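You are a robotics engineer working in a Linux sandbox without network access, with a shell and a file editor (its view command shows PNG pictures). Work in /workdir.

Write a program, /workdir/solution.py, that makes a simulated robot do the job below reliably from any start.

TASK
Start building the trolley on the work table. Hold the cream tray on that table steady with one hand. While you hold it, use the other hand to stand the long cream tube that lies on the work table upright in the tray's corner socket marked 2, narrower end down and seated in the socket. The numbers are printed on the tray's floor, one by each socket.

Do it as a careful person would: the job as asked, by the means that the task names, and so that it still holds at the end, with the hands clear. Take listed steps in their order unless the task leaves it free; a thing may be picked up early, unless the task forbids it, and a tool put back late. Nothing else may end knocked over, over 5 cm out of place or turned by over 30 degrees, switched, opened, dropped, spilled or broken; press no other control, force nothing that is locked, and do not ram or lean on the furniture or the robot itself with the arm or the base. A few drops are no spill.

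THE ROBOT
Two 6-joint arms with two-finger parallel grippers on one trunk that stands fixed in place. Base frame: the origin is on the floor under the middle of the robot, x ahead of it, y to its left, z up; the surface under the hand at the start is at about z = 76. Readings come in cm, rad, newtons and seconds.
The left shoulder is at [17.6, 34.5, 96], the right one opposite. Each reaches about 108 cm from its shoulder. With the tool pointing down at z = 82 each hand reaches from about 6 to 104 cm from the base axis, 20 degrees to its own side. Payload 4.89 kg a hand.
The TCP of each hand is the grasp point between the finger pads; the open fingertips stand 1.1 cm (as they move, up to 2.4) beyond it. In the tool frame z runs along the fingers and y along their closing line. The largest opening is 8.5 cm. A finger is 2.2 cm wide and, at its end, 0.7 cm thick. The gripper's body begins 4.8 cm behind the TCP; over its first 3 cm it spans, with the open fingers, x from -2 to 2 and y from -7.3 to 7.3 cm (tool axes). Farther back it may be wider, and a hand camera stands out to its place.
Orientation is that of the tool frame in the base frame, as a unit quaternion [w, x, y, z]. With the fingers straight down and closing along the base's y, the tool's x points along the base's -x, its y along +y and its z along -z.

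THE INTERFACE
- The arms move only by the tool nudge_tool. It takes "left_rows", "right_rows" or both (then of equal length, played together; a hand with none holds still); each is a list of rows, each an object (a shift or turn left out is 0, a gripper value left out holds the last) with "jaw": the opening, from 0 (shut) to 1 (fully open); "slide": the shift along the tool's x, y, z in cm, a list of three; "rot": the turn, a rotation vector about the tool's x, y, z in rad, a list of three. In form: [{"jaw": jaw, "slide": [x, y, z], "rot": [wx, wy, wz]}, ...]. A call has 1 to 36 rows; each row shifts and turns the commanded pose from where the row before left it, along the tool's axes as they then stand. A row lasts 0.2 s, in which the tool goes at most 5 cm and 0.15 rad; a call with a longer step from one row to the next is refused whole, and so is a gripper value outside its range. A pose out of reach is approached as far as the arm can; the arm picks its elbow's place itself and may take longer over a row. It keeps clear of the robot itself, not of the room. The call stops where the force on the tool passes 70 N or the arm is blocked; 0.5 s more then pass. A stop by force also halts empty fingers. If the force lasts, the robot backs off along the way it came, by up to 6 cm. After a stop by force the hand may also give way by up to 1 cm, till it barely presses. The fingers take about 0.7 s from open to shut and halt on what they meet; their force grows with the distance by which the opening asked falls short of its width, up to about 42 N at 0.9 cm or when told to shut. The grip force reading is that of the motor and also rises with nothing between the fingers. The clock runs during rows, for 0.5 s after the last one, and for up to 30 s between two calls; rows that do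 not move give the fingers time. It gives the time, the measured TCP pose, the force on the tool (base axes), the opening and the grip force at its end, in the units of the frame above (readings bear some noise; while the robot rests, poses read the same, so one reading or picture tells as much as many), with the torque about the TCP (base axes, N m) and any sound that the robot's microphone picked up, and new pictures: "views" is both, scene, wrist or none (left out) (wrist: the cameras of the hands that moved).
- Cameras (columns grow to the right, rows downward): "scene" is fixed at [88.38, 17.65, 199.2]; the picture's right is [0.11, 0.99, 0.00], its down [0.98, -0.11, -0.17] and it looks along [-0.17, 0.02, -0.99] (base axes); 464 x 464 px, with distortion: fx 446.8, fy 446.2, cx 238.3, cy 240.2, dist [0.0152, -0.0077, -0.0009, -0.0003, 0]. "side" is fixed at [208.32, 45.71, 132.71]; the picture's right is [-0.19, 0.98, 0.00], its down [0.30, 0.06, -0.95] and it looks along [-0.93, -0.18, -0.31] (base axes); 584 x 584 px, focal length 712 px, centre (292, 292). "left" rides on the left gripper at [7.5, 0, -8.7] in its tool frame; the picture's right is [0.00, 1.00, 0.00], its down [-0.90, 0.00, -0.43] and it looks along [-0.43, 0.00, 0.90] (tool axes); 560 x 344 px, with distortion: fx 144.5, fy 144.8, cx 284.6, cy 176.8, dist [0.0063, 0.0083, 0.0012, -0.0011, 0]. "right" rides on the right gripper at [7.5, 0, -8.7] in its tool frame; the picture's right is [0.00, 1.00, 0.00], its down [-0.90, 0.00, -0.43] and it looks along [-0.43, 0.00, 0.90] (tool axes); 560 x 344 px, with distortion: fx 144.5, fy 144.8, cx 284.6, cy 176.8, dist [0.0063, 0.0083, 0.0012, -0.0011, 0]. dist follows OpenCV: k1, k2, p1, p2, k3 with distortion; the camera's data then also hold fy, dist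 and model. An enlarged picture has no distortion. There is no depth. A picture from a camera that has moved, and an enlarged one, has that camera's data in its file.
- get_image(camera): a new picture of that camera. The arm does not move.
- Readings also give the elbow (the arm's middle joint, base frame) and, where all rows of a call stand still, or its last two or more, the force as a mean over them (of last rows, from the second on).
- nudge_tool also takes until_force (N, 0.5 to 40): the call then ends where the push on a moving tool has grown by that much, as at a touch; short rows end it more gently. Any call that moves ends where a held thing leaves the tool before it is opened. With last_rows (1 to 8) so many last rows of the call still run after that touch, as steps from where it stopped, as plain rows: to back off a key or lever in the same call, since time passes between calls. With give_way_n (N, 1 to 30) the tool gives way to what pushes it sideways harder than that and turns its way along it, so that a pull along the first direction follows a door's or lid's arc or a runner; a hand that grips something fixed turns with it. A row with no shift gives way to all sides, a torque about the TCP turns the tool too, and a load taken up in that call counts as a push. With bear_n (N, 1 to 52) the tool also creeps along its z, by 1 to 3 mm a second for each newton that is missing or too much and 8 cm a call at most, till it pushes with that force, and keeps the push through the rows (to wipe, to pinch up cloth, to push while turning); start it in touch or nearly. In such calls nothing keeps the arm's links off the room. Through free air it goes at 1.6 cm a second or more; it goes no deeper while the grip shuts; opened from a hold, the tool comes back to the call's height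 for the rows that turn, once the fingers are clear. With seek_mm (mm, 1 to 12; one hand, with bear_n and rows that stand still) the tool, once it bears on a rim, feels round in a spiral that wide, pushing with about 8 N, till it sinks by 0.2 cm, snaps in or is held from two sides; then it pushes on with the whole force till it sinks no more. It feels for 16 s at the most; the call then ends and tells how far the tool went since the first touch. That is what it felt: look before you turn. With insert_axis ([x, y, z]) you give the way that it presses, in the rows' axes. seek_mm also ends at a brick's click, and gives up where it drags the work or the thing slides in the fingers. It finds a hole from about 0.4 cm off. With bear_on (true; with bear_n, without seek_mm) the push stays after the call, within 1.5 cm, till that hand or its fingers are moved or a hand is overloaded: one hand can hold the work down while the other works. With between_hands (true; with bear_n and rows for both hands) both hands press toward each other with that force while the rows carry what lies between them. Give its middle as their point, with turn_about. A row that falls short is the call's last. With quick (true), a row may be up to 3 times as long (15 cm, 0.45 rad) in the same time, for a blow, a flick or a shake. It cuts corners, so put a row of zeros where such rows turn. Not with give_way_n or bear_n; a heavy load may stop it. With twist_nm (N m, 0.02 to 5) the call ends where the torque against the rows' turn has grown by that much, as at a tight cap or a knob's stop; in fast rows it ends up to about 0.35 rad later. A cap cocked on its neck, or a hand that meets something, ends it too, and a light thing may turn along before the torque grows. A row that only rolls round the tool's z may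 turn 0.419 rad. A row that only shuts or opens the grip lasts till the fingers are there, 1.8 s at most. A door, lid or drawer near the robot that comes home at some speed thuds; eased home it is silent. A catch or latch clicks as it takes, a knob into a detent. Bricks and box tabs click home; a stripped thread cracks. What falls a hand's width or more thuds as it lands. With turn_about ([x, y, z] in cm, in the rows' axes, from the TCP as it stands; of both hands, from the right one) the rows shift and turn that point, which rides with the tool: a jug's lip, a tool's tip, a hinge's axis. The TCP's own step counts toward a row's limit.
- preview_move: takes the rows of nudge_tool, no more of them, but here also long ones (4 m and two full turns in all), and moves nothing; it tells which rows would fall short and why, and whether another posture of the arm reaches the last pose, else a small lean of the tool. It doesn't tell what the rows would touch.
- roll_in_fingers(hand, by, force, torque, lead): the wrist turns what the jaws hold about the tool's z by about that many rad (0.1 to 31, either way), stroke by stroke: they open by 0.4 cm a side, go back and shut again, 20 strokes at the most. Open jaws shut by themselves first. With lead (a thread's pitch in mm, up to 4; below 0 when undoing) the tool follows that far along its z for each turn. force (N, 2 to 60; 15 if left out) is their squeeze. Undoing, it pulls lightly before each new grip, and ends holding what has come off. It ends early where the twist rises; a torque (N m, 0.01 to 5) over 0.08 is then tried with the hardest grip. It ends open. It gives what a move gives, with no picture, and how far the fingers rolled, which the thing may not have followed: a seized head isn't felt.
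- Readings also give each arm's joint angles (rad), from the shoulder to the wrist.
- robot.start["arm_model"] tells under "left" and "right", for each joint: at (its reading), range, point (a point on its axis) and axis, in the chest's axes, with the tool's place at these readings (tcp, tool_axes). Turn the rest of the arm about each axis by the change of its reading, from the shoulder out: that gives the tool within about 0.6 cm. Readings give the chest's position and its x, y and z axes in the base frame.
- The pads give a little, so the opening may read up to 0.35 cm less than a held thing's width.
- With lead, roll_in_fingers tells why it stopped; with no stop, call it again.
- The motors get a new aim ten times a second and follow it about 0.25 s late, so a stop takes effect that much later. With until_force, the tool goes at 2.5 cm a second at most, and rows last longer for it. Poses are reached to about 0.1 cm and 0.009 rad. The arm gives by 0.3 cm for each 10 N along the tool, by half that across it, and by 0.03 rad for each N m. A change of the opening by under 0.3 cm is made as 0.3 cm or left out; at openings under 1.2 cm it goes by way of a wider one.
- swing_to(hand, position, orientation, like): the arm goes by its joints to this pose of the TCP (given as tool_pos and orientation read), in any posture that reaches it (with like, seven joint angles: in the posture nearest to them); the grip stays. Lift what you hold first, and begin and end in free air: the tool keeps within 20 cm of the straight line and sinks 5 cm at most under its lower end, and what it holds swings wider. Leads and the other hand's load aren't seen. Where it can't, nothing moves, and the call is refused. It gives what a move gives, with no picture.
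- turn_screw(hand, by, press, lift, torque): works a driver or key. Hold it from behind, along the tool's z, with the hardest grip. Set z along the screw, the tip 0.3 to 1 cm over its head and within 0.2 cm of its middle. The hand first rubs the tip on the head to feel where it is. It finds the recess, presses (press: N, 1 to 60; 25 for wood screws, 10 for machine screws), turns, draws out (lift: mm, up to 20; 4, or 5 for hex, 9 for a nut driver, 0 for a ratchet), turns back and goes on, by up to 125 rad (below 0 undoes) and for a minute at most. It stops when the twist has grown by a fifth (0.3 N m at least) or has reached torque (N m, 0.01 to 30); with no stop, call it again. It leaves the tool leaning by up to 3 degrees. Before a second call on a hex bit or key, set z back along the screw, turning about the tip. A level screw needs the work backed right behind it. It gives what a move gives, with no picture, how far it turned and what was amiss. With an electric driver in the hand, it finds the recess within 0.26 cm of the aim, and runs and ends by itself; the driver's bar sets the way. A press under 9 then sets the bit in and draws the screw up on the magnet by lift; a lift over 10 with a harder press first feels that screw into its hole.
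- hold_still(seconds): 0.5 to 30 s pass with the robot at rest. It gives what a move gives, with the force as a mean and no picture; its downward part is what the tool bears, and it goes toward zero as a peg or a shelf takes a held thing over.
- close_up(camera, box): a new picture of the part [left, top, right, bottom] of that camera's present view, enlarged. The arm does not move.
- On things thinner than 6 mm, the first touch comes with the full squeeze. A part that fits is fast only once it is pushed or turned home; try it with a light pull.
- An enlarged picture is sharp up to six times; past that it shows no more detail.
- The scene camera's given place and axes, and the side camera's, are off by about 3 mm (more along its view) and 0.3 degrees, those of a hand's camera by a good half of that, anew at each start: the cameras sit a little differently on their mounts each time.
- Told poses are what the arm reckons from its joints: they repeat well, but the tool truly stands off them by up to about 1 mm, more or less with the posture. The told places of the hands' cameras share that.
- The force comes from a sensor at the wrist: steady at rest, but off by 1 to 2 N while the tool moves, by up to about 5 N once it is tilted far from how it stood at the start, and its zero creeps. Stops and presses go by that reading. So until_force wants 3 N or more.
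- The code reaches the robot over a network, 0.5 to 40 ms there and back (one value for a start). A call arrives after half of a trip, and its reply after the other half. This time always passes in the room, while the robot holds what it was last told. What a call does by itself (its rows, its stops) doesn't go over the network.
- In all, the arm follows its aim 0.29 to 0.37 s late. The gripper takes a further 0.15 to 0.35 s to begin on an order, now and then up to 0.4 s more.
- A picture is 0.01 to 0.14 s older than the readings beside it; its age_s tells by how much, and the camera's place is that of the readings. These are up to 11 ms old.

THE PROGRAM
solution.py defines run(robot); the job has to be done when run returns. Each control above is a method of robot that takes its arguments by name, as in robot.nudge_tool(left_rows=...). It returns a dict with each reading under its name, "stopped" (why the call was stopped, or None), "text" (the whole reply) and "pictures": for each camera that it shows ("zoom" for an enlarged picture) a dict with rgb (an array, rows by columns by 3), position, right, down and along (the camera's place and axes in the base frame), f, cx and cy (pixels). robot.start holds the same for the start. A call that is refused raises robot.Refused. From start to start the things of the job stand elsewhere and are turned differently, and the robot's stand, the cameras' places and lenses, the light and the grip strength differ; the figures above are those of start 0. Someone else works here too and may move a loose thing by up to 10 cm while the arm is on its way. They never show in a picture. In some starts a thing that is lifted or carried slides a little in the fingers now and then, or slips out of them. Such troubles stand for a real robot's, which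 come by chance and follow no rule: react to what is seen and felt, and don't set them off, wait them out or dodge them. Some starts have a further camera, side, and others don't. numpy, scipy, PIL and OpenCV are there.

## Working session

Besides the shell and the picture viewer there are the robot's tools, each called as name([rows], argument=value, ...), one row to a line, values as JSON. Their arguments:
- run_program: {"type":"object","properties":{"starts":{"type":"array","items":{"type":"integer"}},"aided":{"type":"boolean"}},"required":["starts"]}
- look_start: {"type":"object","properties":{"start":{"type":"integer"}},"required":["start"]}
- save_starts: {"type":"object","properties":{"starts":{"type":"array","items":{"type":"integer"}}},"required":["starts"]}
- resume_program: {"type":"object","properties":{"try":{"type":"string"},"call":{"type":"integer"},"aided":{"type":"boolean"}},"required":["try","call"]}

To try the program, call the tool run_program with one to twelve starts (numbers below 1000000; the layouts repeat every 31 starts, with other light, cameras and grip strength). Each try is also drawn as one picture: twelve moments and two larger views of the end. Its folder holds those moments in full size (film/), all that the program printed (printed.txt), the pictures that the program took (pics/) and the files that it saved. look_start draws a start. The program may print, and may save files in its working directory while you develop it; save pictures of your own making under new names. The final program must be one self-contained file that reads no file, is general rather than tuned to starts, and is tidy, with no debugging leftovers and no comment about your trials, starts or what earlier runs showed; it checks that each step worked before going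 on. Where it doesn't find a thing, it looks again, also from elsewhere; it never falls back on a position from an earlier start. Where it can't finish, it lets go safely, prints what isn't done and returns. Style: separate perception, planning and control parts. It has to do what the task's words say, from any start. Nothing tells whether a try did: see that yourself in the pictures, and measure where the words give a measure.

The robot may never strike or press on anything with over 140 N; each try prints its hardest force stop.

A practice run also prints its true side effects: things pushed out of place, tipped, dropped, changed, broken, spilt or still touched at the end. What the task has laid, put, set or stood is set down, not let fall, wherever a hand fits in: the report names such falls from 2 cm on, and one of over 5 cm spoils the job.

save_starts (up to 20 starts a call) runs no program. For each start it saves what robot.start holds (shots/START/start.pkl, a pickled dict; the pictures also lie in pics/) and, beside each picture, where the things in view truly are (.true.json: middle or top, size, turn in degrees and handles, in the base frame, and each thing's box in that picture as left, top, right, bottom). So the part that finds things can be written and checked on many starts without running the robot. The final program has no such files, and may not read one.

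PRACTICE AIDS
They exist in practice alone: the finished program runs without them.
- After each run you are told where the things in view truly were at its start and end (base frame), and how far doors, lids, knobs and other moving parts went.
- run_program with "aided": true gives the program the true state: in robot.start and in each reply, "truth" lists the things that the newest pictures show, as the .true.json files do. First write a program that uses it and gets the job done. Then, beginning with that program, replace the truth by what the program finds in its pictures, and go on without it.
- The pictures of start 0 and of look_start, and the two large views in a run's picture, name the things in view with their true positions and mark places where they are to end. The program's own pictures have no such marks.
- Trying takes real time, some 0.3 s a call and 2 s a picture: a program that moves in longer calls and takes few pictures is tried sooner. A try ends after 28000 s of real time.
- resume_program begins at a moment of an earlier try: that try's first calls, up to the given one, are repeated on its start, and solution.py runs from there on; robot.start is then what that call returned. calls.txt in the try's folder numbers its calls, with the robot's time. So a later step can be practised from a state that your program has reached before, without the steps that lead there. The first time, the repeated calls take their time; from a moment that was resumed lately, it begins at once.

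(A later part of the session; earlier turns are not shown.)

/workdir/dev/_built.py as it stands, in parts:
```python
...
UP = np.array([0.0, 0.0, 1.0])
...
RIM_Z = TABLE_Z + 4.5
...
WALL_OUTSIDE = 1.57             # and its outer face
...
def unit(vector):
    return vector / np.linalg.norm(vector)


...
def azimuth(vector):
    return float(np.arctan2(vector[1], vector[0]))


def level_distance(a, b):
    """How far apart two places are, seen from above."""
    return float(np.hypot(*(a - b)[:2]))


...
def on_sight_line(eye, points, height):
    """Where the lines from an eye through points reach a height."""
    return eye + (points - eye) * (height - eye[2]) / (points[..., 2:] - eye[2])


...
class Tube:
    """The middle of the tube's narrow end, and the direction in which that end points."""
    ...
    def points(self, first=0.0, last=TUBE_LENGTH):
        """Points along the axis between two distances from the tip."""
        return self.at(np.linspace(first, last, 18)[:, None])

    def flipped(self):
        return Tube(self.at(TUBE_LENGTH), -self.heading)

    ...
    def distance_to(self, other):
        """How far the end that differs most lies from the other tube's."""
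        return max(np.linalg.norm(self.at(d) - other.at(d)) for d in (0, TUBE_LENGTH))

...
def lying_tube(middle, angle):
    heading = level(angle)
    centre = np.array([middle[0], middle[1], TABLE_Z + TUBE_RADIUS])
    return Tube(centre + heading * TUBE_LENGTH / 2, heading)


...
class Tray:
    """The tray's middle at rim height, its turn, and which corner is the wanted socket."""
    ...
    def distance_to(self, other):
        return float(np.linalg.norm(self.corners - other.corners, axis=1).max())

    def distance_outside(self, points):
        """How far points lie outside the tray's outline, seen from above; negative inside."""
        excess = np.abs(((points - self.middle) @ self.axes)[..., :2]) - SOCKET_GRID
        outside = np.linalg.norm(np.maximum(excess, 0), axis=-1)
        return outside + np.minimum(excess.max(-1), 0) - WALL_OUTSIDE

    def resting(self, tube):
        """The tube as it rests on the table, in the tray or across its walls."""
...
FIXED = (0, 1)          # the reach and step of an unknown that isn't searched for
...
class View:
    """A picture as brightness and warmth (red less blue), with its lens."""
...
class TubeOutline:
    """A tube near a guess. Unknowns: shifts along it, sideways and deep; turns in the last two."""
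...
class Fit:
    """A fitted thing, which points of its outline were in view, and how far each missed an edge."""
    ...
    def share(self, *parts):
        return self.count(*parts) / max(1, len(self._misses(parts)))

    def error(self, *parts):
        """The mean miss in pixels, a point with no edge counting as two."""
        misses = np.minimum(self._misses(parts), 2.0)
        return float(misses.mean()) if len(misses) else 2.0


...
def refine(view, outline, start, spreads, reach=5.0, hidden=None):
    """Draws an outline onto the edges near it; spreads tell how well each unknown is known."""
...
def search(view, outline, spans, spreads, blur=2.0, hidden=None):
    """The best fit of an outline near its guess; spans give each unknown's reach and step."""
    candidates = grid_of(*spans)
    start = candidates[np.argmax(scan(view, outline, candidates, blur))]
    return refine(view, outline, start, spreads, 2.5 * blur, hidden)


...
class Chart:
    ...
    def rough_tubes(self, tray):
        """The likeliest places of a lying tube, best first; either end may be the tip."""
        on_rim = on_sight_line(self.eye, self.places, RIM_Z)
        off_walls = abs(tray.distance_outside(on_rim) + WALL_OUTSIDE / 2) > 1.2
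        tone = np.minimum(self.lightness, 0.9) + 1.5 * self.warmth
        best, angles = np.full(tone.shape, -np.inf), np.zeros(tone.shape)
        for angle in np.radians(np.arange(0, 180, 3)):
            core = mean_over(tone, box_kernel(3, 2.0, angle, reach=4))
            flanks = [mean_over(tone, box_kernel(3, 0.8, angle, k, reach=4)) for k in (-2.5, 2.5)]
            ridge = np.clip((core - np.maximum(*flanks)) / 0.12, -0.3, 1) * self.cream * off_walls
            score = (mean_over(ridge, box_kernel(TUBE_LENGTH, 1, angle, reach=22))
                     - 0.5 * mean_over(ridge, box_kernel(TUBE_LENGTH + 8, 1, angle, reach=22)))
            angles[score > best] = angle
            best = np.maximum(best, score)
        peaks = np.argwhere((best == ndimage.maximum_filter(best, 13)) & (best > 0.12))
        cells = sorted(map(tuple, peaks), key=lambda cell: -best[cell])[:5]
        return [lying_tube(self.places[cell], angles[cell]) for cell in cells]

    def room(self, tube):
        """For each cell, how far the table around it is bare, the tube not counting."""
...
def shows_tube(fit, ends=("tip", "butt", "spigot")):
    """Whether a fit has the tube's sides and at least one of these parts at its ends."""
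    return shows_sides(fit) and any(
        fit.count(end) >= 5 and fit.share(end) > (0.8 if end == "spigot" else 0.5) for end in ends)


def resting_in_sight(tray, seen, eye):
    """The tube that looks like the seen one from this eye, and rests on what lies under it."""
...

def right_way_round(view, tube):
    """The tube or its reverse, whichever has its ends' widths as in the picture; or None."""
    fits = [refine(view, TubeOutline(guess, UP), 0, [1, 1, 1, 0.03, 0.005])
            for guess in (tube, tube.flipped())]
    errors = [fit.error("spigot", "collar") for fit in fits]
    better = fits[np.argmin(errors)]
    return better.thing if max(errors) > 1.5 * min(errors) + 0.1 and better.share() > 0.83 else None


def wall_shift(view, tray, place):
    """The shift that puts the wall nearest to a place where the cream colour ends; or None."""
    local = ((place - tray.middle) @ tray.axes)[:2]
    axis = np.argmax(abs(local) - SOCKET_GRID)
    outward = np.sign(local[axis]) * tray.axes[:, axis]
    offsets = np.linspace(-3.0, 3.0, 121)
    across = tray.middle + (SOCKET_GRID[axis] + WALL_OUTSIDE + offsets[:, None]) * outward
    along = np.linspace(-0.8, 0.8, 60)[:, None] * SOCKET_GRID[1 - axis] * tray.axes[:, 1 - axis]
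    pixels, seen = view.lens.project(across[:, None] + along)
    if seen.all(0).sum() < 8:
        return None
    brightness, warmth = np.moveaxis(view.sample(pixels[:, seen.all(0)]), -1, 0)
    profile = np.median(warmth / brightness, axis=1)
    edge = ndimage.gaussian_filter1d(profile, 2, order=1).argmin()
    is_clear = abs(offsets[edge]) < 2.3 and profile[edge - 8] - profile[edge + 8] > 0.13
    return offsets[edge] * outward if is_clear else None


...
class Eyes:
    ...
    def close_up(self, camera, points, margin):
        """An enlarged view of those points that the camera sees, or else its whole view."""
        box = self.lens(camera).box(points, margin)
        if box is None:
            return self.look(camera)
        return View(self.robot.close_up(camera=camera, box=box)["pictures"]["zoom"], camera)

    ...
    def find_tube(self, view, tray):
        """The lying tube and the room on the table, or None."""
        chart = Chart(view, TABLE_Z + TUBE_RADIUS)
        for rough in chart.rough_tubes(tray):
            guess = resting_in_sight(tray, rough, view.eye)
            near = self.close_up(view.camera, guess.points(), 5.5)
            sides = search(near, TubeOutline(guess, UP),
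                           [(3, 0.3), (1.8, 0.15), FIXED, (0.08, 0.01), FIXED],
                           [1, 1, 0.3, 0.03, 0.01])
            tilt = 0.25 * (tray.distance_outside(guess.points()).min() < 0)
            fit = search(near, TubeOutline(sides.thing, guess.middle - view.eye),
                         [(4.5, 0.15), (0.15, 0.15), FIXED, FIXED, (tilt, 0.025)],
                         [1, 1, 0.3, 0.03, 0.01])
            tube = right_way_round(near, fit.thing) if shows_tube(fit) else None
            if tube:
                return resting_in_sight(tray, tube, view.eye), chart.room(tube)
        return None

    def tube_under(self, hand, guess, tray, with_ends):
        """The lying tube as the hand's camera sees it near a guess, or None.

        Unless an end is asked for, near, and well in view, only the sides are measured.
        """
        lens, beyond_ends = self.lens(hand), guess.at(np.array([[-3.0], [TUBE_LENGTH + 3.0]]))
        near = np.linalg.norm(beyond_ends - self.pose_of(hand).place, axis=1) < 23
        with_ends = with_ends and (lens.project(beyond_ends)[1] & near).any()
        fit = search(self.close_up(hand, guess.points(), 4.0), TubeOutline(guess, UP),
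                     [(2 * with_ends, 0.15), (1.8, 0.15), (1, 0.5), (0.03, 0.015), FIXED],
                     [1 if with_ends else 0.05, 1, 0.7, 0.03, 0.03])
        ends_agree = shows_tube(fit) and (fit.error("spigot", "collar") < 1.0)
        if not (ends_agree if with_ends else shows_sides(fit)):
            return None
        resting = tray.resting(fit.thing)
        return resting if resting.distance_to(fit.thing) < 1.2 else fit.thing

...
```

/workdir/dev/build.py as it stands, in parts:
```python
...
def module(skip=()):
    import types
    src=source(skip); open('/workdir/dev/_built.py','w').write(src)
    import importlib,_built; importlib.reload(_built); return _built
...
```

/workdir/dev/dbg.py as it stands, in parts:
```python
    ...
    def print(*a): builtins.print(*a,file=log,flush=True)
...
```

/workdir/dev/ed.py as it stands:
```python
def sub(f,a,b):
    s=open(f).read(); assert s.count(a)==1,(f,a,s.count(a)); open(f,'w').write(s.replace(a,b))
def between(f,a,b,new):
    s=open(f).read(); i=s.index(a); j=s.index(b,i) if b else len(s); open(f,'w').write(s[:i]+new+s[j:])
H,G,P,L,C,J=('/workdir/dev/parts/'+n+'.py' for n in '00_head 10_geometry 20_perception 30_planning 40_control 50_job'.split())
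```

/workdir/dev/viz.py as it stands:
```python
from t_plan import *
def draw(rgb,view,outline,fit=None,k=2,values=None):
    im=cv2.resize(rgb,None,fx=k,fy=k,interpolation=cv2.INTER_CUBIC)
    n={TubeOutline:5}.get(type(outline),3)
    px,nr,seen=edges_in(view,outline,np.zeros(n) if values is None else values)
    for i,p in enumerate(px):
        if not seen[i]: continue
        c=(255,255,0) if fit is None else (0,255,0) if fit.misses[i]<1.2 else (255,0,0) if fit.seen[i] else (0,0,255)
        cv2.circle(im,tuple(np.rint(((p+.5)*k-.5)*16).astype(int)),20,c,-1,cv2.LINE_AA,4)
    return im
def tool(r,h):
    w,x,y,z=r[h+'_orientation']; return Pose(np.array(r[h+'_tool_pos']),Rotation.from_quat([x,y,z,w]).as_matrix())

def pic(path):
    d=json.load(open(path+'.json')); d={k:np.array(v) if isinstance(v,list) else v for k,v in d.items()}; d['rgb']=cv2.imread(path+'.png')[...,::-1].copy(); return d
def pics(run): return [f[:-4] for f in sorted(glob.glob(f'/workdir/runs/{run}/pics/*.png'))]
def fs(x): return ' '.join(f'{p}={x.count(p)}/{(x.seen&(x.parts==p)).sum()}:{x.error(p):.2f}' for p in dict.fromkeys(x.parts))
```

```bash
cd /workdir; python - <<'E'
import re
for run in ['034_start25','030_start523970','031_start111','033_start221']:
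    L=open(f'runs/{run}/log.txt').read().split('\n')
    i=next(k for k,l in enumerate(L) if 'find_tube -> None' in l)
    j=max(k for k in range(i) if L[k].startswith('survey'))
    e=next(k for k in range(i,len(L)) if 'find_tube -> (' in L[k])
    print(run); print('\n'.join(l[:200] for l in L[j+4:min(e+1,j+36)])); print(L[e])
E
```

```text
034_start25
  find_tray -> Tray([69.38 21.8 ],110.9,s=[86.83 46.15])
    # pic 24 scene f=1198
    refine -> Fit(Tube([87.22 25.76 78.53],[ 1.    -0.001  0.   ]) body=88/88:0.08 spigot=0/12:1.98 collar=2/12:1.69 tip=11/11:0.11 butt=10/11:0.56)
    refine -> Fit(Tube([86.65 24.85 82.53],[ 0.97  -0.054  0.236]) body=88/88:0.29 spigot=0/12:1.50 collar=5/12:1.03 tip=11/11:0.16 butt=1/11:1.83)
    refine -> Fit(Tube([86.65 24.85 82.54],[ 0.97  -0.054  0.235]) body=88/88:0.29 spigot=0/12:1.50 collar=5/12:1.03 tip=11/11:0.16 butt=1/11:1.83)
    refine -> Fit(Tube([53.65 26.71 74.41],[-0.971  0.054 -0.235]) body=88/88:0.29 spigot=8/12:1.12 collar=12/12:0.60 tip=0/11:2.00 butt=11/11:0.23)
    # pic 25 scene f=1206
    refine -> Fit(Tube([85.17 34.22 78.86],[0.999 0.035 0.   ]) body=3/88:1.93 spigot=0/12:2.00 collar=6/12:1.17 tip=0/11:2.00 butt=1/11:1.83)
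    refine -> Fit(Tube([83.99 33.96 82.68],[ 0.976 -0.002  0.218]) body=5/88:1.91 spigot=0/12:2.00 collar=7/12:1.00 tip=0/11:2.00 butt=1/11:1.82)
  find_tube -> None
  # pic 26 scene f=402
    # pic 27 scene f=1198
    refine -> Fit(Tube([87.22 25.75 78.53],[ 1.    -0.001 -0.   ]) body=88/88:0.08 spigot=0/12:1.99 collar=3/12:1.62 tip=11/11:0.11 butt=9/11:0.75)
    refine -> Fit(Tube([86.65 24.85 82.52],[ 0.97  -0.055  0.236]) body=88/88:0.29 spigot=0/12:1.52 collar=6/12:1.01 tip=11/11:0.15 butt=1/11:1.86)
    refine -> Fit(Tube([86.67 24.87 82.42],[ 0.97  -0.054  0.236]) body=88/88:0.29 spigot=0/12:1.54 collar=6/12:1.00 tip=11/11:0.15 butt=1/11:1.85)
    refine -> Fit(Tube([53.67 26.73 74.31],[-0.97   0.054 -0.235]) body=88/88:0.30 spigot=8/12:1.15 collar=12/12:0.57 tip=0/11:2.00 butt=11/11:0.22)
    # pic 28 scene f=1206
    refine -> Fit(Tube([83.52 35.59 78.88],[0.996 0.093 0.001]) body=4/88:1.91 spigot=0/12:2.00 collar=5/12:1.20 tip=0/11:2.00 butt=2/11:1.64)
    refine -> Fit(Tube([82.23 34.75 82.95],[0.971 0.035 0.238]) body=5/88:1.90 spigot=0/12:2.00 collar=8/12:0.95 tip=0/11:2.00 butt=1/11:1.82)
  find_tube -> None
  | t=138.2 left n=15 [55.22, 16.69, 118.12] F=[0.1, 1.3, 0.8] w=8.47 g=0.1 
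  # pic 29 left f=144
    # pic 30 left f=360
    refine -> Fit(Tube([87.51 25.61 78.89],[ 1.     0.004 -0.   ]) body=84/88:0.20 spigot=3/12:1.56 collar=0/12:1.98 tip=2/11:1.70 butt=10/11:0.78)
    refine -> Fit(Tube([87.39 25.46 80.93],[ 0.993 -0.005  0.12 ]) body=83/88:0.42 spigot=1/12:1.84 collar=6/12:1.26 tip=5/11:1.31 butt=11/11:0.48)
    refine -> Fit(Tube([87.39 25.46 80.92],[ 0.993 -0.005  0.119]) body=82/88:0.42 spigot=1/12:1.84 collar=6/12:1.26 tip=5/11:1.29 butt=11/11:0.48)
    refine -> Fit(Tube([53.51 25.56 77.69],[-0.993  0.006 -0.119]) body=81/88:0.43 spigot=12/12:0.57 collar=0/12:2.00 tip=11/11:0.43 butt=0/11:2.00)
    # pic 31 left f=672
    refine -> Fit(Tube([89.37 44.9  77.51],[-0.362  0.932  0.003]) body=65/88:0.65 spigot=1/12:1.91 collar=5/12:1.34 tip=7/11:0.89 butt=5/11:1.08)
    refine -> Fit(Tube([87.78 48.9  77.56],[-0.36   0.933  0.002]) body=64/88:0.65 spigot=2/12:1.66 collar=12/12:0.42 tip=7/11:0.84 butt=4/11:1.19)
    refine -> Fit(Tube([87.78 48.9  77.57],[-0.359  0.933  0.001]) body=64/88:0.65 spigot=2/12:1.66 collar=12/12:0.41 tip=7/11:0.84 butt=4/11:1.26)
    refine -> Fit(Tube([99.96 17.11 77.6 ],[ 0.361 -0.932 -0.002]) body=65/88:0.60 spigot=4/12:1.61 collar=3/12:1.62 tip=4/11:1.21 butt=5/11:0.94)
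  find_tube -> (Tube([53.36 25.43 78.86],[-1.    -0.003  0.   ]), Room)
030_start523970
  find_tray -> Tray([80.48 39.26],122.4,s=[92.72 66.6 ])
    # pic 54 scene f=1450
    refine -> Fit(Tube([102.02  47.07  78.65],[0.924 0.381 0.005]) body=88/88:0.05 spigot=0/12:2.00 collar=0/12:2.00 tip=11/11:0.09 butt=9/11:0.47)
    refine -> Fit(Tube([102.24  45.49  82.53],[0.93  0.289 0.225]) body=88/88:0.35 spigot=0/12:1.85 collar=11/12:0.77 tip=11/11:0.48 butt=1/11:1.87)
    refine -> Fit(Tube([102.29  45.32  83.  ],[0.931 0.29  0.224]) body=88/88:0.36 spigot=0/12:1.76 collar=9/12:0.87 tip=11/11:0.47 butt=1/11:1.85)
    refine -> Fit(Tube([70.54 35.72 74.68],[-0.931 -0.29  -0.224]) body=88/88:0.35 spigot=1/12:1.86 collar=12/12:0.74 tip=0/11:2.00 butt=11/11:0.49)
    # pic 55 scene f=1412
    refine -> Fit(Tube([91.32 65.86 78.83],[ 0.844  0.536 -0.   ]) body=47/88:0.90 spigot=0/12:1.85 collar=6/12:0.99 tip=4/11:1.39 butt=0/11:2.00)
    refine -> Fit(Tube([93.76 67.92 78.09],[ 0.829  0.557 -0.044]) body=52/88:0.86 spigot=1/11:1.85 collar=6/12:0.98 tip=2/7:1.41 butt=0/11:2.00)
    # pic 56 scene f=1399
    refine -> Fit(Tube([80.63 59.02 78.89],[ 0.844  0.536 -0.001]) body=53/88:0.85 spigot=0/12:1.99 collar=7/12:1.00 tip=0/11:2.00 butt=4/11:1.30)
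    refine -> Fit(Tube([78.   57.05 79.29],[0.851 0.524 0.02 ]) body=49/88:0.93 spigot=0/12:2.00 collar=3/12:1.46 tip=0/11:2.00 butt=4/11:1.32)
  find_tube -> None
  # pic 57 scene f=352
    # pic 58 scene f=1450
    refine -> Fit(Tube([102.02  47.07  78.65],[0.924 0.381 0.005]) body=88/88:0.05 spigot=0/12:2.00 collar=0/12:1.99 tip=11/11:0.09 butt=8/11:0.51)
    refine -> Fit(Tube([102.24  45.49  82.53],[0.93  0.289 0.225]) body=88/88:0.35 spigot=0/12:1.84 collar=11/12:0.79 tip=11/11:0.48 butt=1/11:1.88)
    refine -> Fit(Tube([102.3   45.31  83.02],[0.931 0.29  0.224]) body=88/88:0.36 spigot=0/12:1.75 collar=8/12:0.89 tip=11/11:0.47 butt=1/11:1.85)
    refine -> Fit(Tube([70.54 35.72 74.68],[-0.931 -0.29  -0.224]) body=88/88:0.35 spigot=2/12:1.84 collar=12/12:0.74 tip=0/11:2.00 butt=11/11:0.49)
    # pic 59 scene f=1412
    refine -> Fit(Tube([91.33 65.86 78.84],[ 0.844  0.537 -0.   ]) body=49/88:0.88 spigot=0/12:1.84 collar=6/12:0.96 tip=4/11:1.38 butt=0/11:2.00)
    refine -> Fit(Tube([93.76 67.89 78.12],[ 0.829  0.557 -0.044]) body=56/88:0.77 spigot=1/11:1.86 collar=8/12:0.85 tip=2/7:1.41 butt=0/11:2.00)
    # pic 60 scene f=1399
    refine -> Fit(Tube([80.64 59.02 78.89],[ 0.844  0.536 -0.001]) body=52/88:0.88 spigot=0/12:2.00 collar=7/12:1.01 tip=0/11:2.00 butt=4/11:1.30)
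    refine -> Fit(Tube([78.03 56.8  79.66],[0.857 0.513 0.042]) body=50/88:0.93 spigot=0/12:2.00 collar=3/12:1.48 tip=0/11:2.00 butt=4/11:1.31)
  find_tube -> None
  | t=266.6 left n=13 [58.66, 28.33, 118.05] F=[-0.1, -0.3, -0.8] w=4.99 g=0.1 
  # pic 61 left f=144
    # pic 62 left f=566
    refine -> Fit(Tube([102.48  47.73  78.96],[ 0.925  0.381 -0.001]) body=88/88:0.06 spigot=0/12:1.91 collar=3/12:1.60 tip=11/11:0.23 butt=10/11:0.41)
    refine -> Fit(Tube([103.37  48.    78.2 ],[ 0.926  0.376 -0.044]) body=88/88:0.19 spigot=0/12:1.99 collar=10/12:0.61 tip=11/11:0.28 butt=6/11:1.13)
    refine -> Fit(Tube([103.4   48.01  78.18],[ 0.925  0.376 -0.042]) body=88/88:0.18 spigot=0/12:1.99 collar=10/12:0.58 tip=11/11:0.28 butt=5/11:1.23)
  find_tube -> (Tube([71.52 34.95 78.86],[-0.924 -0.381  0.   ]), Room)
031_start111
  find_tray -> Tray([84.78 23.92],100.1,s=[106.5   44.56])
    # pic 33 scene f=1165
    refine -> Fit(Tube([106.83  32.84  78.58],[0.99  0.141 0.011]) body=85/88:0.17 spigot=0/12:2.00 collar=0/12:1.74 tip=11/11:0.57 butt=10/11:0.48)
    refine -> Fit(Tube([106.9   32.12  81.92],[0.975 0.098 0.197]) body=86/88:0.35 spigot=0/12:1.77 collar=12/12:0.59 tip=7/11:0.90 butt=1/11:1.85)
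    refine -> Fit(Tube([107.01  31.96  82.84],[0.976 0.099 0.196]) body=85/88:0.35 spigot=1/12:1.60 collar=12/12:0.37 tip=7/11:0.90 butt=1/11:1.87)
    refine -> Fit(Tube([73.65 28.82 75.  ],[-0.976 -0.098 -0.196]) body=87/88:0.33 spigot=0/12:2.00 collar=12/12:0.54 tip=0/11:1.92 butt=7/11:0.97)
    # pic 34 scene f=1158
    refine -> Fit(Tube([107.23  41.56  78.87],[0.985 0.171 0.   ]) body=27/88:1.42 spigot=4/12:1.46 collar=6/12:1.22 tip=7/11:0.81 butt=0/11:2.00)
    refine -> Fit(Tube([108.67  40.98  82.91],[0.966 0.108 0.235]) body=36/88:1.35 spigot=5/12:1.50 collar=6/12:1.24 tip=9/11:0.60 butt=0/11:2.00)
  find_tube -> None
  # pic 35 scene f=417
    # pic 36 scene f=1165
    refine -> Fit(Tube([106.83  32.84  78.58],[0.99  0.141 0.011]) body=85/88:0.17 spigot=0/12:2.00 collar=0/12:1.71 tip=11/11:0.57 butt=10/11:0.49)
    refine -> Fit(Tube([106.9   32.13  81.92],[0.975 0.098 0.197]) body=87/88:0.34 spigot=0/12:1.77 collar=12/12:0.58 tip=7/11:0.90 butt=2/11:1.82)
    refine -> Fit(Tube([107.    31.97  82.8 ],[0.976 0.099 0.195]) body=85/88:0.37 spigot=1/12:1.61 collar=12/12:0.37 tip=7/11:0.90 butt=1/11:1.87)
    refine -> Fit(Tube([73.66 28.81 75.07],[-0.976 -0.099 -0.196]) body=86/88:0.35 spigot=0/12:2.00 collar=12/12:0.55 tip=0/11:2.00 butt=7/11:0.97)
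    # pic 37 scene f=1158
    refine -> Fit(Tube([107.23  41.56  78.87],[0.985 0.171 0.   ]) body=28/88:1.42 spigot=4/12:1.46 collar=6/12:1.18 tip=7/11:0.76 butt=0/11:2.00)
    refine -> Fit(Tube([108.67  40.98  82.9 ],[0.966 0.108 0.235]) body=33/88:1.35 spigot=4/12:1.49 collar=6/12:1.25 tip=9/11:0.62 butt=0/11:2.00)
  find_tube -> None
  | t=167.2 left n=15 [61.67, 21.19, 118.06] F=[-0.2, 0.7, 1.0] w=5.01 g=0.1 
  # pic 38 left f=144
    # pic 39 left f=519
    refine -> Fit(Tube([106.65  33.59  79.18],[ 0.989  0.147 -0.001]) body=88/88:0.08 spigot=0/12:1.74 collar=1/12:1.60 tip=11/11:0.18 butt=7/11:0.93)
    refine -> Fit(Tube([107.47  33.72  78.53],[ 0.989  0.147 -0.035]) body=88/88:0.13 spigot=0/12:1.93 collar=7/12:0.90 tip=11/11:0.27 butt=2/11:1.49)
    refine -> Fit(Tube([107.47  33.72  78.52],[ 0.988  0.147 -0.036]) body=88/88:0.13 spigot=0/12:1.93 collar=7/12:0.90 tip=11/11:0.25 butt=2/11:1.48)
    refine -> Fit(Tube([73.66 28.7  79.67],[-0.989 -0.147  0.036]) body=88/88:0.15 spigot=8/12:0.95 collar=12/12:0.29 tip=2/11:1.62 butt=11/11:0.10)
  find_tube -> (Tube([73.58 28.7  78.86],[-0.989 -0.146  0.   ]), Room)
  find_tube -> (Tube([73.58 28.7  78.86],[-0.989 -0.146  0.   ]), Room)
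033_start221
  find_tray -> Tray([79.13 42.92],49.5,s=[108.86  39.24])
    # pic 23 scene f=1234
    refine -> Fit(Tube([99.47 40.28 78.87],[ 1.    -0.017  0.001]) body=88/88:0.09 spigot=0/12:2.00 collar=1/12:1.81 tip=11/11:0.03 butt=8/11:0.64)
    refine -> Fit(Tube([99.08 39.97 82.94],[ 0.97  -0.035  0.24 ]) body=88/88:0.27 spigot=0/12:1.58 collar=12/12:0.30 tip=11/11:0.33 butt=0/11:2.00)
    refine -> Fit(Tube([99.08 39.97 82.93],[ 0.97  -0.035  0.24 ]) body=88/88:0.26 spigot=0/12:1.58 collar=12/12:0.31 tip=11/11:0.32 butt=0/11:2.00)
    refine -> Fit(Tube([66.08 41.2  74.24],[-0.97   0.035 -0.239]) body=88/88:0.27 spigot=2/12:1.73 collar=12/12:0.54 tip=0/11:2.00 butt=11/11:0.32)
  find_tube -> None
  # pic 24 scene f=415
    # pic 25 scene f=1234
    refine -> Fit(Tube([99.47 40.28 78.88],[ 1.    -0.017  0.001]) body=88/88:0.10 spigot=0/12:2.00 collar=0/12:1.83 tip=11/11:0.03 butt=6/11:1.01)
    refine -> Fit(Tube([99.08 39.96 82.95],[ 0.97  -0.035  0.24 ]) body=88/88:0.27 spigot=0/12:1.57 collar=11/12:0.34 tip=11/11:0.32 butt=0/11:2.00)
    refine -> Fit(Tube([99.08 39.97 82.91],[ 0.97  -0.035  0.24 ]) body=88/88:0.27 spigot=0/12:1.57 collar=11/12:0.34 tip=11/11:0.32 butt=0/11:2.00)
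    refine -> Fit(Tube([66.08 41.2  74.25],[-0.97   0.035 -0.239]) body=88/88:0.27 spigot=1/12:1.79 collar=12/12:0.55 tip=0/11:2.00 butt=11/11:0.31)
  find_tube -> None
  | t=121.7 left n=12 [57.28, 28.9, 117.9] F=[-0.3, 0.8, -0.1] w=4.96 g=0.0 
  # pic 26 left f=144
    # pic 27 left f=435
    refine -> Fit(Tube([72.82 72.72 78.64],[ 0.629  0.771 -0.098]) body=45/88:1.01 spigot=2/12:1.69 collar=6/12:1.00 tip=11/11:0.39 butt=4/11:1.43)
    refine -> Fit(Tube([71.68 70.68 80.83],[0.651 0.759 0.019]) body=46/88:0.99 spigot=3/12:1.60 collar=6/12:1.26 tip=11/11:0.26 butt=5/11:1.19)
    # pic 28 left f=416
    refine -> Fit(Tube([99.34 43.3  78.87],[ 1.    -0.015 -0.   ]) body=40/88:1.17 spigot=0/12:1.60 collar=0/12:2.00 tip=4/11:1.28 butt=0/11:2.00)
    refine -> Fit(Tube([102.11  43.58  77.54],[ 0.997  0.003 -0.074]) body=44/88:1.10 spigot=6/12:1.53 collar=5/12:1.24 tip=4/11:1.34 butt=0/11:2.00)
    # pic 29 left f=457
    refine -> Fit(Tube([101.08  39.64  78.9 ],[ 1.    -0.013 -0.005]) body=88/88:0.16 spigot=0/12:1.78 collar=3/12:1.53 tip=8/11:0.65 butt=9/11:0.68)
    refine -> Fit(Tube([101.45  39.71  78.57],[ 1.    -0.008 -0.03 ]) body=88/88:0.15 spigot=0/12:1.84 collar=8/12:0.83 tip=8/11:0.63 butt=5/11:1.22)
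    refine -> Fit(Tube([101.42  39.71  78.6 ],[ 1.    -0.008 -0.03 ]) body=88/88:0.14 spigot=0/12:1.83 collar=8/12:0.83 tip=8/11:0.64 butt=5/11:1.22)
    refine -> Fit(Tube([67.42 40.   79.52],[-0.999  0.008  0.032]) body=88/88:0.17 spigot=8/12:0.79 collar=11/12:0.57 tip=5/11:1.24 butt=9/11:0.73)
  find_tube -> (Tube([67.3  40.14 78.86],[-1.     0.014  0.   ]), Room)
  find_tube -> (Tube([67.3  40.14 78.86],[-1.     0.014  0.   ]), Room)
```

```bash
cd /workdir/dev; cp -r parts parts_034; python - <<'E'
from ed import *
sub(P,'''        on_rim = on_sight_line(self.eye, self.places, RIM_Z)
        off_walls = abs(tray.distance_outside(on_rim) + WALL_OUTSIDE / 2) > 1.2
        tone = np.minimum(self.lightness, 0.9) + 1.5 * self.warmth
''','''        outside = tray.distance_outside(on_sight_line(self.eye, self.places, RIM_Z))
        off_walls = abs(outside + WALL_OUTSIDE / 2) > 1.2
        # On the table the tube stands out by its colour too, in the tray only by its shadows.
        weight = np.where(outside > 0, self.cream, 1) * off_walls
        tone = np.minimum(self.lightness, 0.9) + 1.5 * np.where(outside > 0, self.warmth, 0)
''')
sub(P,'''np.maximum(*flanks)) / 0.12, -0.3, 1) * self.cream * off_walls''','''np.maximum(*flanks)) / 0.12, -0.3, 1) * weight''')
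between(P,'''            guess = resting_in_sight(tray, rough, view.eye)
''','''    def tube_under(''','''            guess = resting_in_sight(tray, rough, view.eye)
            tube = tube_near(self.close_up(view.camera, guess.points(), 5.5), guess, tray)
            if tube:
                return tube, chart.room(tube)
        return None

''')
between(P,'def right_way_round(','def wall_shift(','''def is_right_way_round(view, tube):
    """Whether the ends' widths in the picture suit this tube clearly better than its reverse."""
    right, wrong = (refine(view, TubeOutline(guess, UP), 0, [1, 1, 1, 0.03, 0.005])
                    for guess in (tube, tube.flipped()))
    ends = "spigot", "collar"
    return wrong.error(*ends) > 1.5 * right.error(*ends) + 0.1 and right.share() > 0.83


def tube_near(view, guess, tray):
    """The lying tube near a guess, of which either end may be the tip; or None."""
    spreads = [1, 1, 0.3, 0.03, 0.01]
    sides = search(view, TubeOutline(guess, UP),
                   [(3, 0.3), (1.8, 0.15), FIXED, (0.08, 0.01), FIXED], spreads).thing
    tilt = 0.25 * (tray.distance_outside(guess.points()).min() < 0)
    fit = min((search(view, TubeOutline(tube, guess.middle - view.eye),
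                      [(4.5, 0.15), (0.15, 0.15), FIXED, FIXED, (tilt, 0.025)], spreads)
               for tube in (sides, sides.flipped())), key=Fit.error)
    if shows_tube(fit) and is_right_way_round(view, fit.thing):
        return resting_in_sight(tray, fit.thing, view.eye)
    return None


''')
E
cat > t_in4.py <<'E'
from viz import *
import re,pickle,sys
def nums(s): return np.array([float(x) for x in re.findall(r'-?\d+\.?\d*(?:e[-+]\d+)?',s)])
def collect():
    cases=[]
    for lg in sorted(glob.glob('/workdir/runs/*/log.txt')):
        run=lg.split('/')[-2]
        if run<'021': continue
        L=open(lg).read().split('\n'); P=pics(run)
        zs=[]; tray=None; insurvey=False
        for i,l in enumerate(L):
            if l.startswith('survey'): zs=[]; tray=None; insurvey=True
            elif l and not l.startswith(' '): insurvey=False
            if not insurvey: continue
            m=re.match(r'  # pic (\d+) (\w+)',l)
            if m: full=int(m[1])
            m=re.match(r'    # pic (\d+) (\w+)',l)
            if m and 'Fit(Tube' in L[i+1]: zs.append((full,int(m[1]),m[2],nums(L[i+1])[:6]))
            if 'find_tray -> Tray' in l:
                n=nums(l); tray=Tray(np.array([n[0],n[1],RIM_Z]),np.radians(n[2]))
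            if 'find_tube -> (Tube' in l:
                n=nums(l); tube=Tube(n[:3],n[3:6])
                for f,k,c,g in zs:
                    if k+3<len(P): cases.append((run,P[f+3],P[k+3],c,(tray.middle,tray.yaw),(n[:3],n[3:6]),g,k==zs[-1][1]))
                zs=[]
    return cases
if __name__=='__main__':
    C=collect(); part=int(sys.argv[1]); n=0
    for j,(run,f,z,c,t,u,g,last) in enumerate(C):
        tray=Tray(*t); tube=Tube(*u)
        intray=tray.distance_outside(tube.points()).min()<0
        if j%2!=part or not(intray or not last or j%8<2): continue
        v=View(pic(z),c); gs=Tube(g[:3],unit(g[3:]))
        out=[]
        t0=time.time()
        for rough in (gs,gs.flipped()):
            guess=tray.resting(lying_tube(rough.middle+np.random.uniform(-2,2)*rough.heading,azimuth(rough.heading)+np.random.uniform(-.02,.02)))
            r=tube_near(v,guess,tray); out.append('None' if r is None else f'{r.distance_to(tube):.2f}')
        near=level_distance(gs.middle,tube.middle)<3.5
        print(run,z[-8:],c,'IN' if intray else 'out','near' if near else 'far','old_ok' if last else 'old_no',*out,f'{time.time()-t0:.1f}s',flush=True)
E
python -c "import build; build.module()"; (OMP_NUM_THREADS=1 python t_in4.py 0 > /tmp/p0.txt &) ; sleep 3; OMP_NUM_THREADS=1 python t_in4.py 1 > /tmp/p1.txt; sleep 15; cat /tmp/p0.txt /tmp/p1.txt | wc -l;  cat /tmp/p0.txt /tmp/p1.txt | awk '!($6=="old_ok" && $7!="None" && $7<0.4 && $8!="None" && $8<0.4)' | sort
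```

```text
230
023_start144 006_zoom scene out far old_no None None 1.6s
023_start144 007_zoom scene out far old_no None None 1.7s
023_start144 008_zoom scene out far old_no None None 1.8s
023_start144 009_zoom scene out far old_no None None 1.6s
023_start144 010_zoom scene out far old_no None None 1.7s
023_start144 014_zoom scene out far old_no None None 1.5s
023_start144 015_zoom scene out far old_no None None 1.7s
023_start144 016_zoom scene out far old_no None None 1.7s
023_start144 017_zoom scene out far old_no None None 1.8s
023_start144 018_zoom scene out far old_no None None 1.7s
023_start144 022_zoom left out far old_no None None 1.7s
023_start144 023_zoom left out far old_no None None 1.7s
023_start144 024_zoom left out far old_no None None 1.7s
023_start144 025_zoom left out far old_no None None 1.4s
024_start20 062_zoom scene out far old_no None None 1.7s
024_start20 066_zoom scene out far old_no None None 1.7s
024_start20 070_zoom left out far old_no None None 1.3s
024_start20 071_zoom left out far old_no None None 1.3s
024_start20 072_zoom left out far old_no None None 1.2s
024_start20 073_zoom left out far old_no None None 1.2s
024_start20 074_zoom left out far old_no None None 1.2s
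024_start20 079_zoom right out far old_no None None 1.3s
024_start20 081_zoom right out far old_no None None 1.2s
024_start20 082_zoom right out far old_no None None 1.3s
024_start20 091_zoom right out far old_no None None 1.1s
024_start20 092_zoom right out far old_no None None 1.7s
030_start3107 100_zoom scene out near old_no None None 1.8s
030_start3107 103_zoom scene out near old_no None None 1.6s
030_start3107 121_zoom scene out near old_no None None 1.6s
030_start3107 124_zoom scene out near old_no None None 1.6s
030_start3107 141_zoom scene out near old_no None None 1.7s
030_start3107 144_zoom scene out near old_no None None 1.6s
030_start3107 161_zoom scene out near old_no None None 1.7s
030_start3107 164_zoom scene out near old_no None None 1.7s
030_start3107 167_zoom left out far old_no None None 2.0s
030_start3107 168_zoom left out far old_no None None 1.7s
030_start3107 169_zoom left out far old_no None None 2.0s
030_start3107 170_zoom left out far old_no None None 2.0s
030_start3107 175_zoom right out far old_no None None 1.4s
030_start3107 176_zoom right out far old_no None None 1.4s
030_start3107 177_zoom right out far old_no None None 1.9s
030_start3107 178_zoom right out far old_no None None 1.8s
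030_start3107 179_zoom right out far old_no None None 2.0s
030_start3107 197_zoom scene out near old_no None None 1.6s
030_start3107 200_zoom scene out near old_no None None 1.7s
030_start523970 160_zoom scene IN near old_no 1.31 1.31 1.9s
030_start523970 161_zoom scene IN far old_no None None 2.0s
030_start523970 162_zoom scene IN far old_no None None 1.9s
030_start523970 165_zoom scene IN near old_no 1.31 1.31 1.9s
030_start523970 166_zoom scene IN far old_no None None 1.9s
030_start523970 167_zoom scene IN far old_no None None 1.9s
030_start523970 170_zoom left IN near old_ok 0.61 0.60 1.9s
031_start111 101_zoom scene IN near old_no 0.92 0.92 2.0s
031_start111 102_zoom scene IN far old_no None None 2.0s
031_start111 105_zoom scene IN near old_no 0.92 0.92 2.1s
031_start111 106_zoom scene IN far old_no None None 2.0s
031_start111 109_zoom left IN near old_ok 0.50 0.49 2.0s
032_start203 006_zoom scene out far old_no None None 1.8s
032_start203 007_zoom scene out far old_no None None 1.9s
032_start203 008_zoom scene out far old_no None None 1.9s
032_start203 009_zoom scene out far old_no None None 1.9s
032_start203 010_zoom scene out far old_no None None 1.9s
032_start203 014_zoom scene out far old_no None None 1.9s
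032_start203 015_zoom scene out far old_no None None 1.8s
032_start203 016_zoom scene out far old_no None None 2.1s
032_start203 017_zoom scene out far old_no None None 2.0s
032_start203 018_zoom scene out far old_no None None 1.9s
032_start203 022_zoom left out far old_no None None 1.2s
032_start203 048_zoom scene out far old_no None None 1.8s
032_start203 049_zoom scene out far old_no None None 1.9s
032_start203 050_zoom scene out far old_no None None 1.9s
032_start203 051_zoom scene out far old_no None None 1.9s
033_start221 074_zoom scene IN near old_no 1.98 1.99 1.8s
033_start221 078_zoom scene IN near old_no 1.98 1.99 1.8s
033_start221 081_zoom left IN far old_no None None 1.8s
033_start221 083_zoom left IN far old_no None None 1.8s
033_start221 084_zoom left IN near old_ok 0.56 0.57 2.0s
034_start25 077_zoom scene IN near old_no 0.27 0.28 1.8s
034_start25 078_zoom scene IN far old_no None None 1.7s
034_start25 081_zoom scene IN near old_no 0.27 0.40 1.8s
034_start25 082_zoom scene IN far old_no None None 1.7s
034_start25 085_zoom left IN near old_no None None 2.2s
034_start25 087_zoom left IN far old_no None None 1.4s
034_start25 088_zoom left IN far old_no None None 1.3s
034_start25 089_zoom left IN far old_no None None 1.2s
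034_start25 090_zoom left IN far old_no None None 1.3s
034_start25 116_zoom scene IN near old_no 0.26 0.38 1.8s
034_start25 117_zoom scene IN far old_no None None 1.8s
034_start25 120_zoom scene IN near old_no 0.26 0.26 1.9s
034_start25 121_zoom scene IN far old_no None None 1.8s
034_start25 124_zoom left IN near old_no None None 2.1s
034_start25 125_zoom left IN far old_no None None 1.5s
034_start25 126_zoom left IN far old_no None None 1.3s
034_start25 127_zoom left IN far old_no None None 1.4s
034_start25 128_zoom left IN far old_no None None 1.3s
```

```bash
cd /workdir/dev; grep -n -A8 "find_tube -> (Tube(\[67.3" ../runs/033_start221/log.txt | cut -c1-170 | tail -9; python - <<'E'
from viz import *
R='/workdir/runs/030_start3107/pics/'
a=pic(R+'100_zoom'); b=pic(R+'161_zoom')
P=pics('030_start3107'); s=[p for p in P if p.endswith('scene') and p[-9:-6]<'100'][-1]
c=pic(s)
def rs(x): return cv2.resize(x,(int(x.shape[1]*600/x.shape[0]),600))
cv2.imwrite('/tmp/a.png',np.hstack([rs(c['rgb']),rs(a['rgb']),rs(b['rgb'])])[...,::-1])
E
awk '/^survey/{n++} n==5' ../runs/030_start3107/log.txt | head -30 | cut -c1-190
```

```text
150:  find_tube -> (Tube([67.3  40.14 78.86],[-1.     0.014  0.   ]), Room)
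151-  withdraw 
152-    | t=128.6 left n=12 [41.43, 62.05, 107.75] F=[-0.5, -0.1, 0.3] w=4.96 g=0.1 
153-stand Roles(left,-2,3.76) Grip(12.0,30,1,8.5)
154-  take left Grip(12.0,30,1,8.5)
155-    | t=130.5 left n=3 [41.46, 62.04, 107.74] F=[-0.6, -0.4, 0.2] w=8.51 g=0.2 
156-    | t=134.3 left n=16 [79.28, 39.88, 88.91] F=[-1.1, -0.9, 0.5] w=8.51 g=0.0 
157-      # pic 30 left f=415
158-      refine -> Fit(Tube([66.55 40.12 79.12],[-1.     0.015  0.   ]) body=26/26:0.12 spigot=12/12:0.09 collar=0/0:2.00 tip=11/11:0.10 butt=0/0:2.00)
survey 
  # pic 30 scene f=380
    # pic 31 scene f=763
    refine -> Fit(Tray([93.37 43.27],51.0,s=[123.19  40.38]) ring=78/80:0.67 wall=128/128:0.56)
  find_tray -> Tray([93.37 43.27],51.0,s=[63.56 46.15])
    # pic 32 scene f=1519
    refine -> Fit(Tube([64.48 40.57 77.39],[-0.785  0.62  -0.002]) body=66/88:0.63 spigot=12/12:0.13 collar=6/12:1.07 tip=11/11:0.14 butt=10/11:0.54)
    refine -> Fit(Tube([64.46 40.57 77.33],[-0.785  0.62  -0.   ]) body=66/88:0.63 spigot=12/12:0.13 collar=6/12:1.07 tip=11/11:0.12 butt=9/11:0.49)
    refine -> Fit(Tube([64.46 40.58 77.31],[-0.785  0.62   0.001]) body=66/88:0.63 spigot=12/12:0.13 collar=6/12:1.07 tip=11/11:0.13 butt=9/11:0.48)
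    refine -> Fit(Tube([91.01 19.34 77.1 ],[ 0.778 -0.628 -0.001]) body=65/88:0.64 spigot=6/12:1.06 collar=12/12:0.11 tip=11/11:0.33 butt=9/11:0.60)
  find_tube -> None
  # pic 33 scene f=380
    # pic 34 scene f=1519
    refine -> Fit(Tube([64.48 40.57 77.4 ],[-0.785  0.62  -0.002]) body=66/88:0.64 spigot=12/12:0.13 collar=6/12:1.07 tip=11/11:0.14 butt=10/11:0.54)
    refine -> Fit(Tube([64.46 40.58 77.33],[-0.785  0.62  -0.   ]) body=66/88:0.63 spigot=12/12:0.14 collar=6/12:1.07 tip=11/11:0.12 butt=9/11:0.49)
    refine -> Fit(Tube([64.46 40.58 77.31],[-0.785  0.62   0.001]) body=66/88:0.63 spigot=12/12:0.14 collar=6/12:1.07 tip=11/11:0.13 butt=9/11:0.48)
    refine -> Fit(Tube([91.01 19.34 77.1 ],[ 0.778 -0.628 -0.001]) body=66/88:0.64 spigot=6/12:1.06 collar=12/12:0.11 tip=11/11:0.34 butt=9/11:0.60)
  find_tube -> None
  | t=175.2 left n=14 [62.33, 24.42, 117.94] F=[0.4, 0.0, 0.1] w=5.05 g=0.1 
  # pic 35 left f=144
    # pic 36 left f=383
    refine -> Fit(Tube([63.79 40.9  78.05],[-0.782  0.623  0.002]) body=88/88:0.08 spigot=12/12:0.28 collar=11/12:0.49 tip=11/11:0.04 butt=11/11:0.21)
    refine -> Fit(Tube([63.77 40.87 78.15],[-0.783  0.622  0.004]) body=88/88:0.07 spigot=12/12:0.24 collar=11/12:0.51 tip=11/11:0.04 butt=11/11:0.19)
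    refine -> Fit(Tube([63.76 40.86 78.18],[-0.783  0.622  0.005]) body=88/88:0.07 spigot=12/12:0.23 collar=11/12:0.50 tip=11/11:0.04 butt=11/11:0.19)
    refine -> Fit(Tube([90.33 19.65 78.22],[ 0.782 -0.623 -0.003]) body=88/88:0.11 spigot=12/12:0.74 collar=0/12:1.89 tip=11/11:0.07 butt=11/11:0.05)
  find_tube -> (Tube([63.93 40.93 77.76],[-0.782  0.624  0.   ]), Room)
  withdraw 
    | t=180.7 left n=14 [41.33, 61.94, 108.0] F=[0.5, -1.0, 0.2] w=5.05 g=0.0 
roll left Grip(17.0,30,-1,0.0) [-0.62 -0.78  0.  ]
  | t=184.4 left n=3 [41.34, 61.95, 107.99] F=[0.5, -1.0, -0.2] w=0.0 g=24.9 
```

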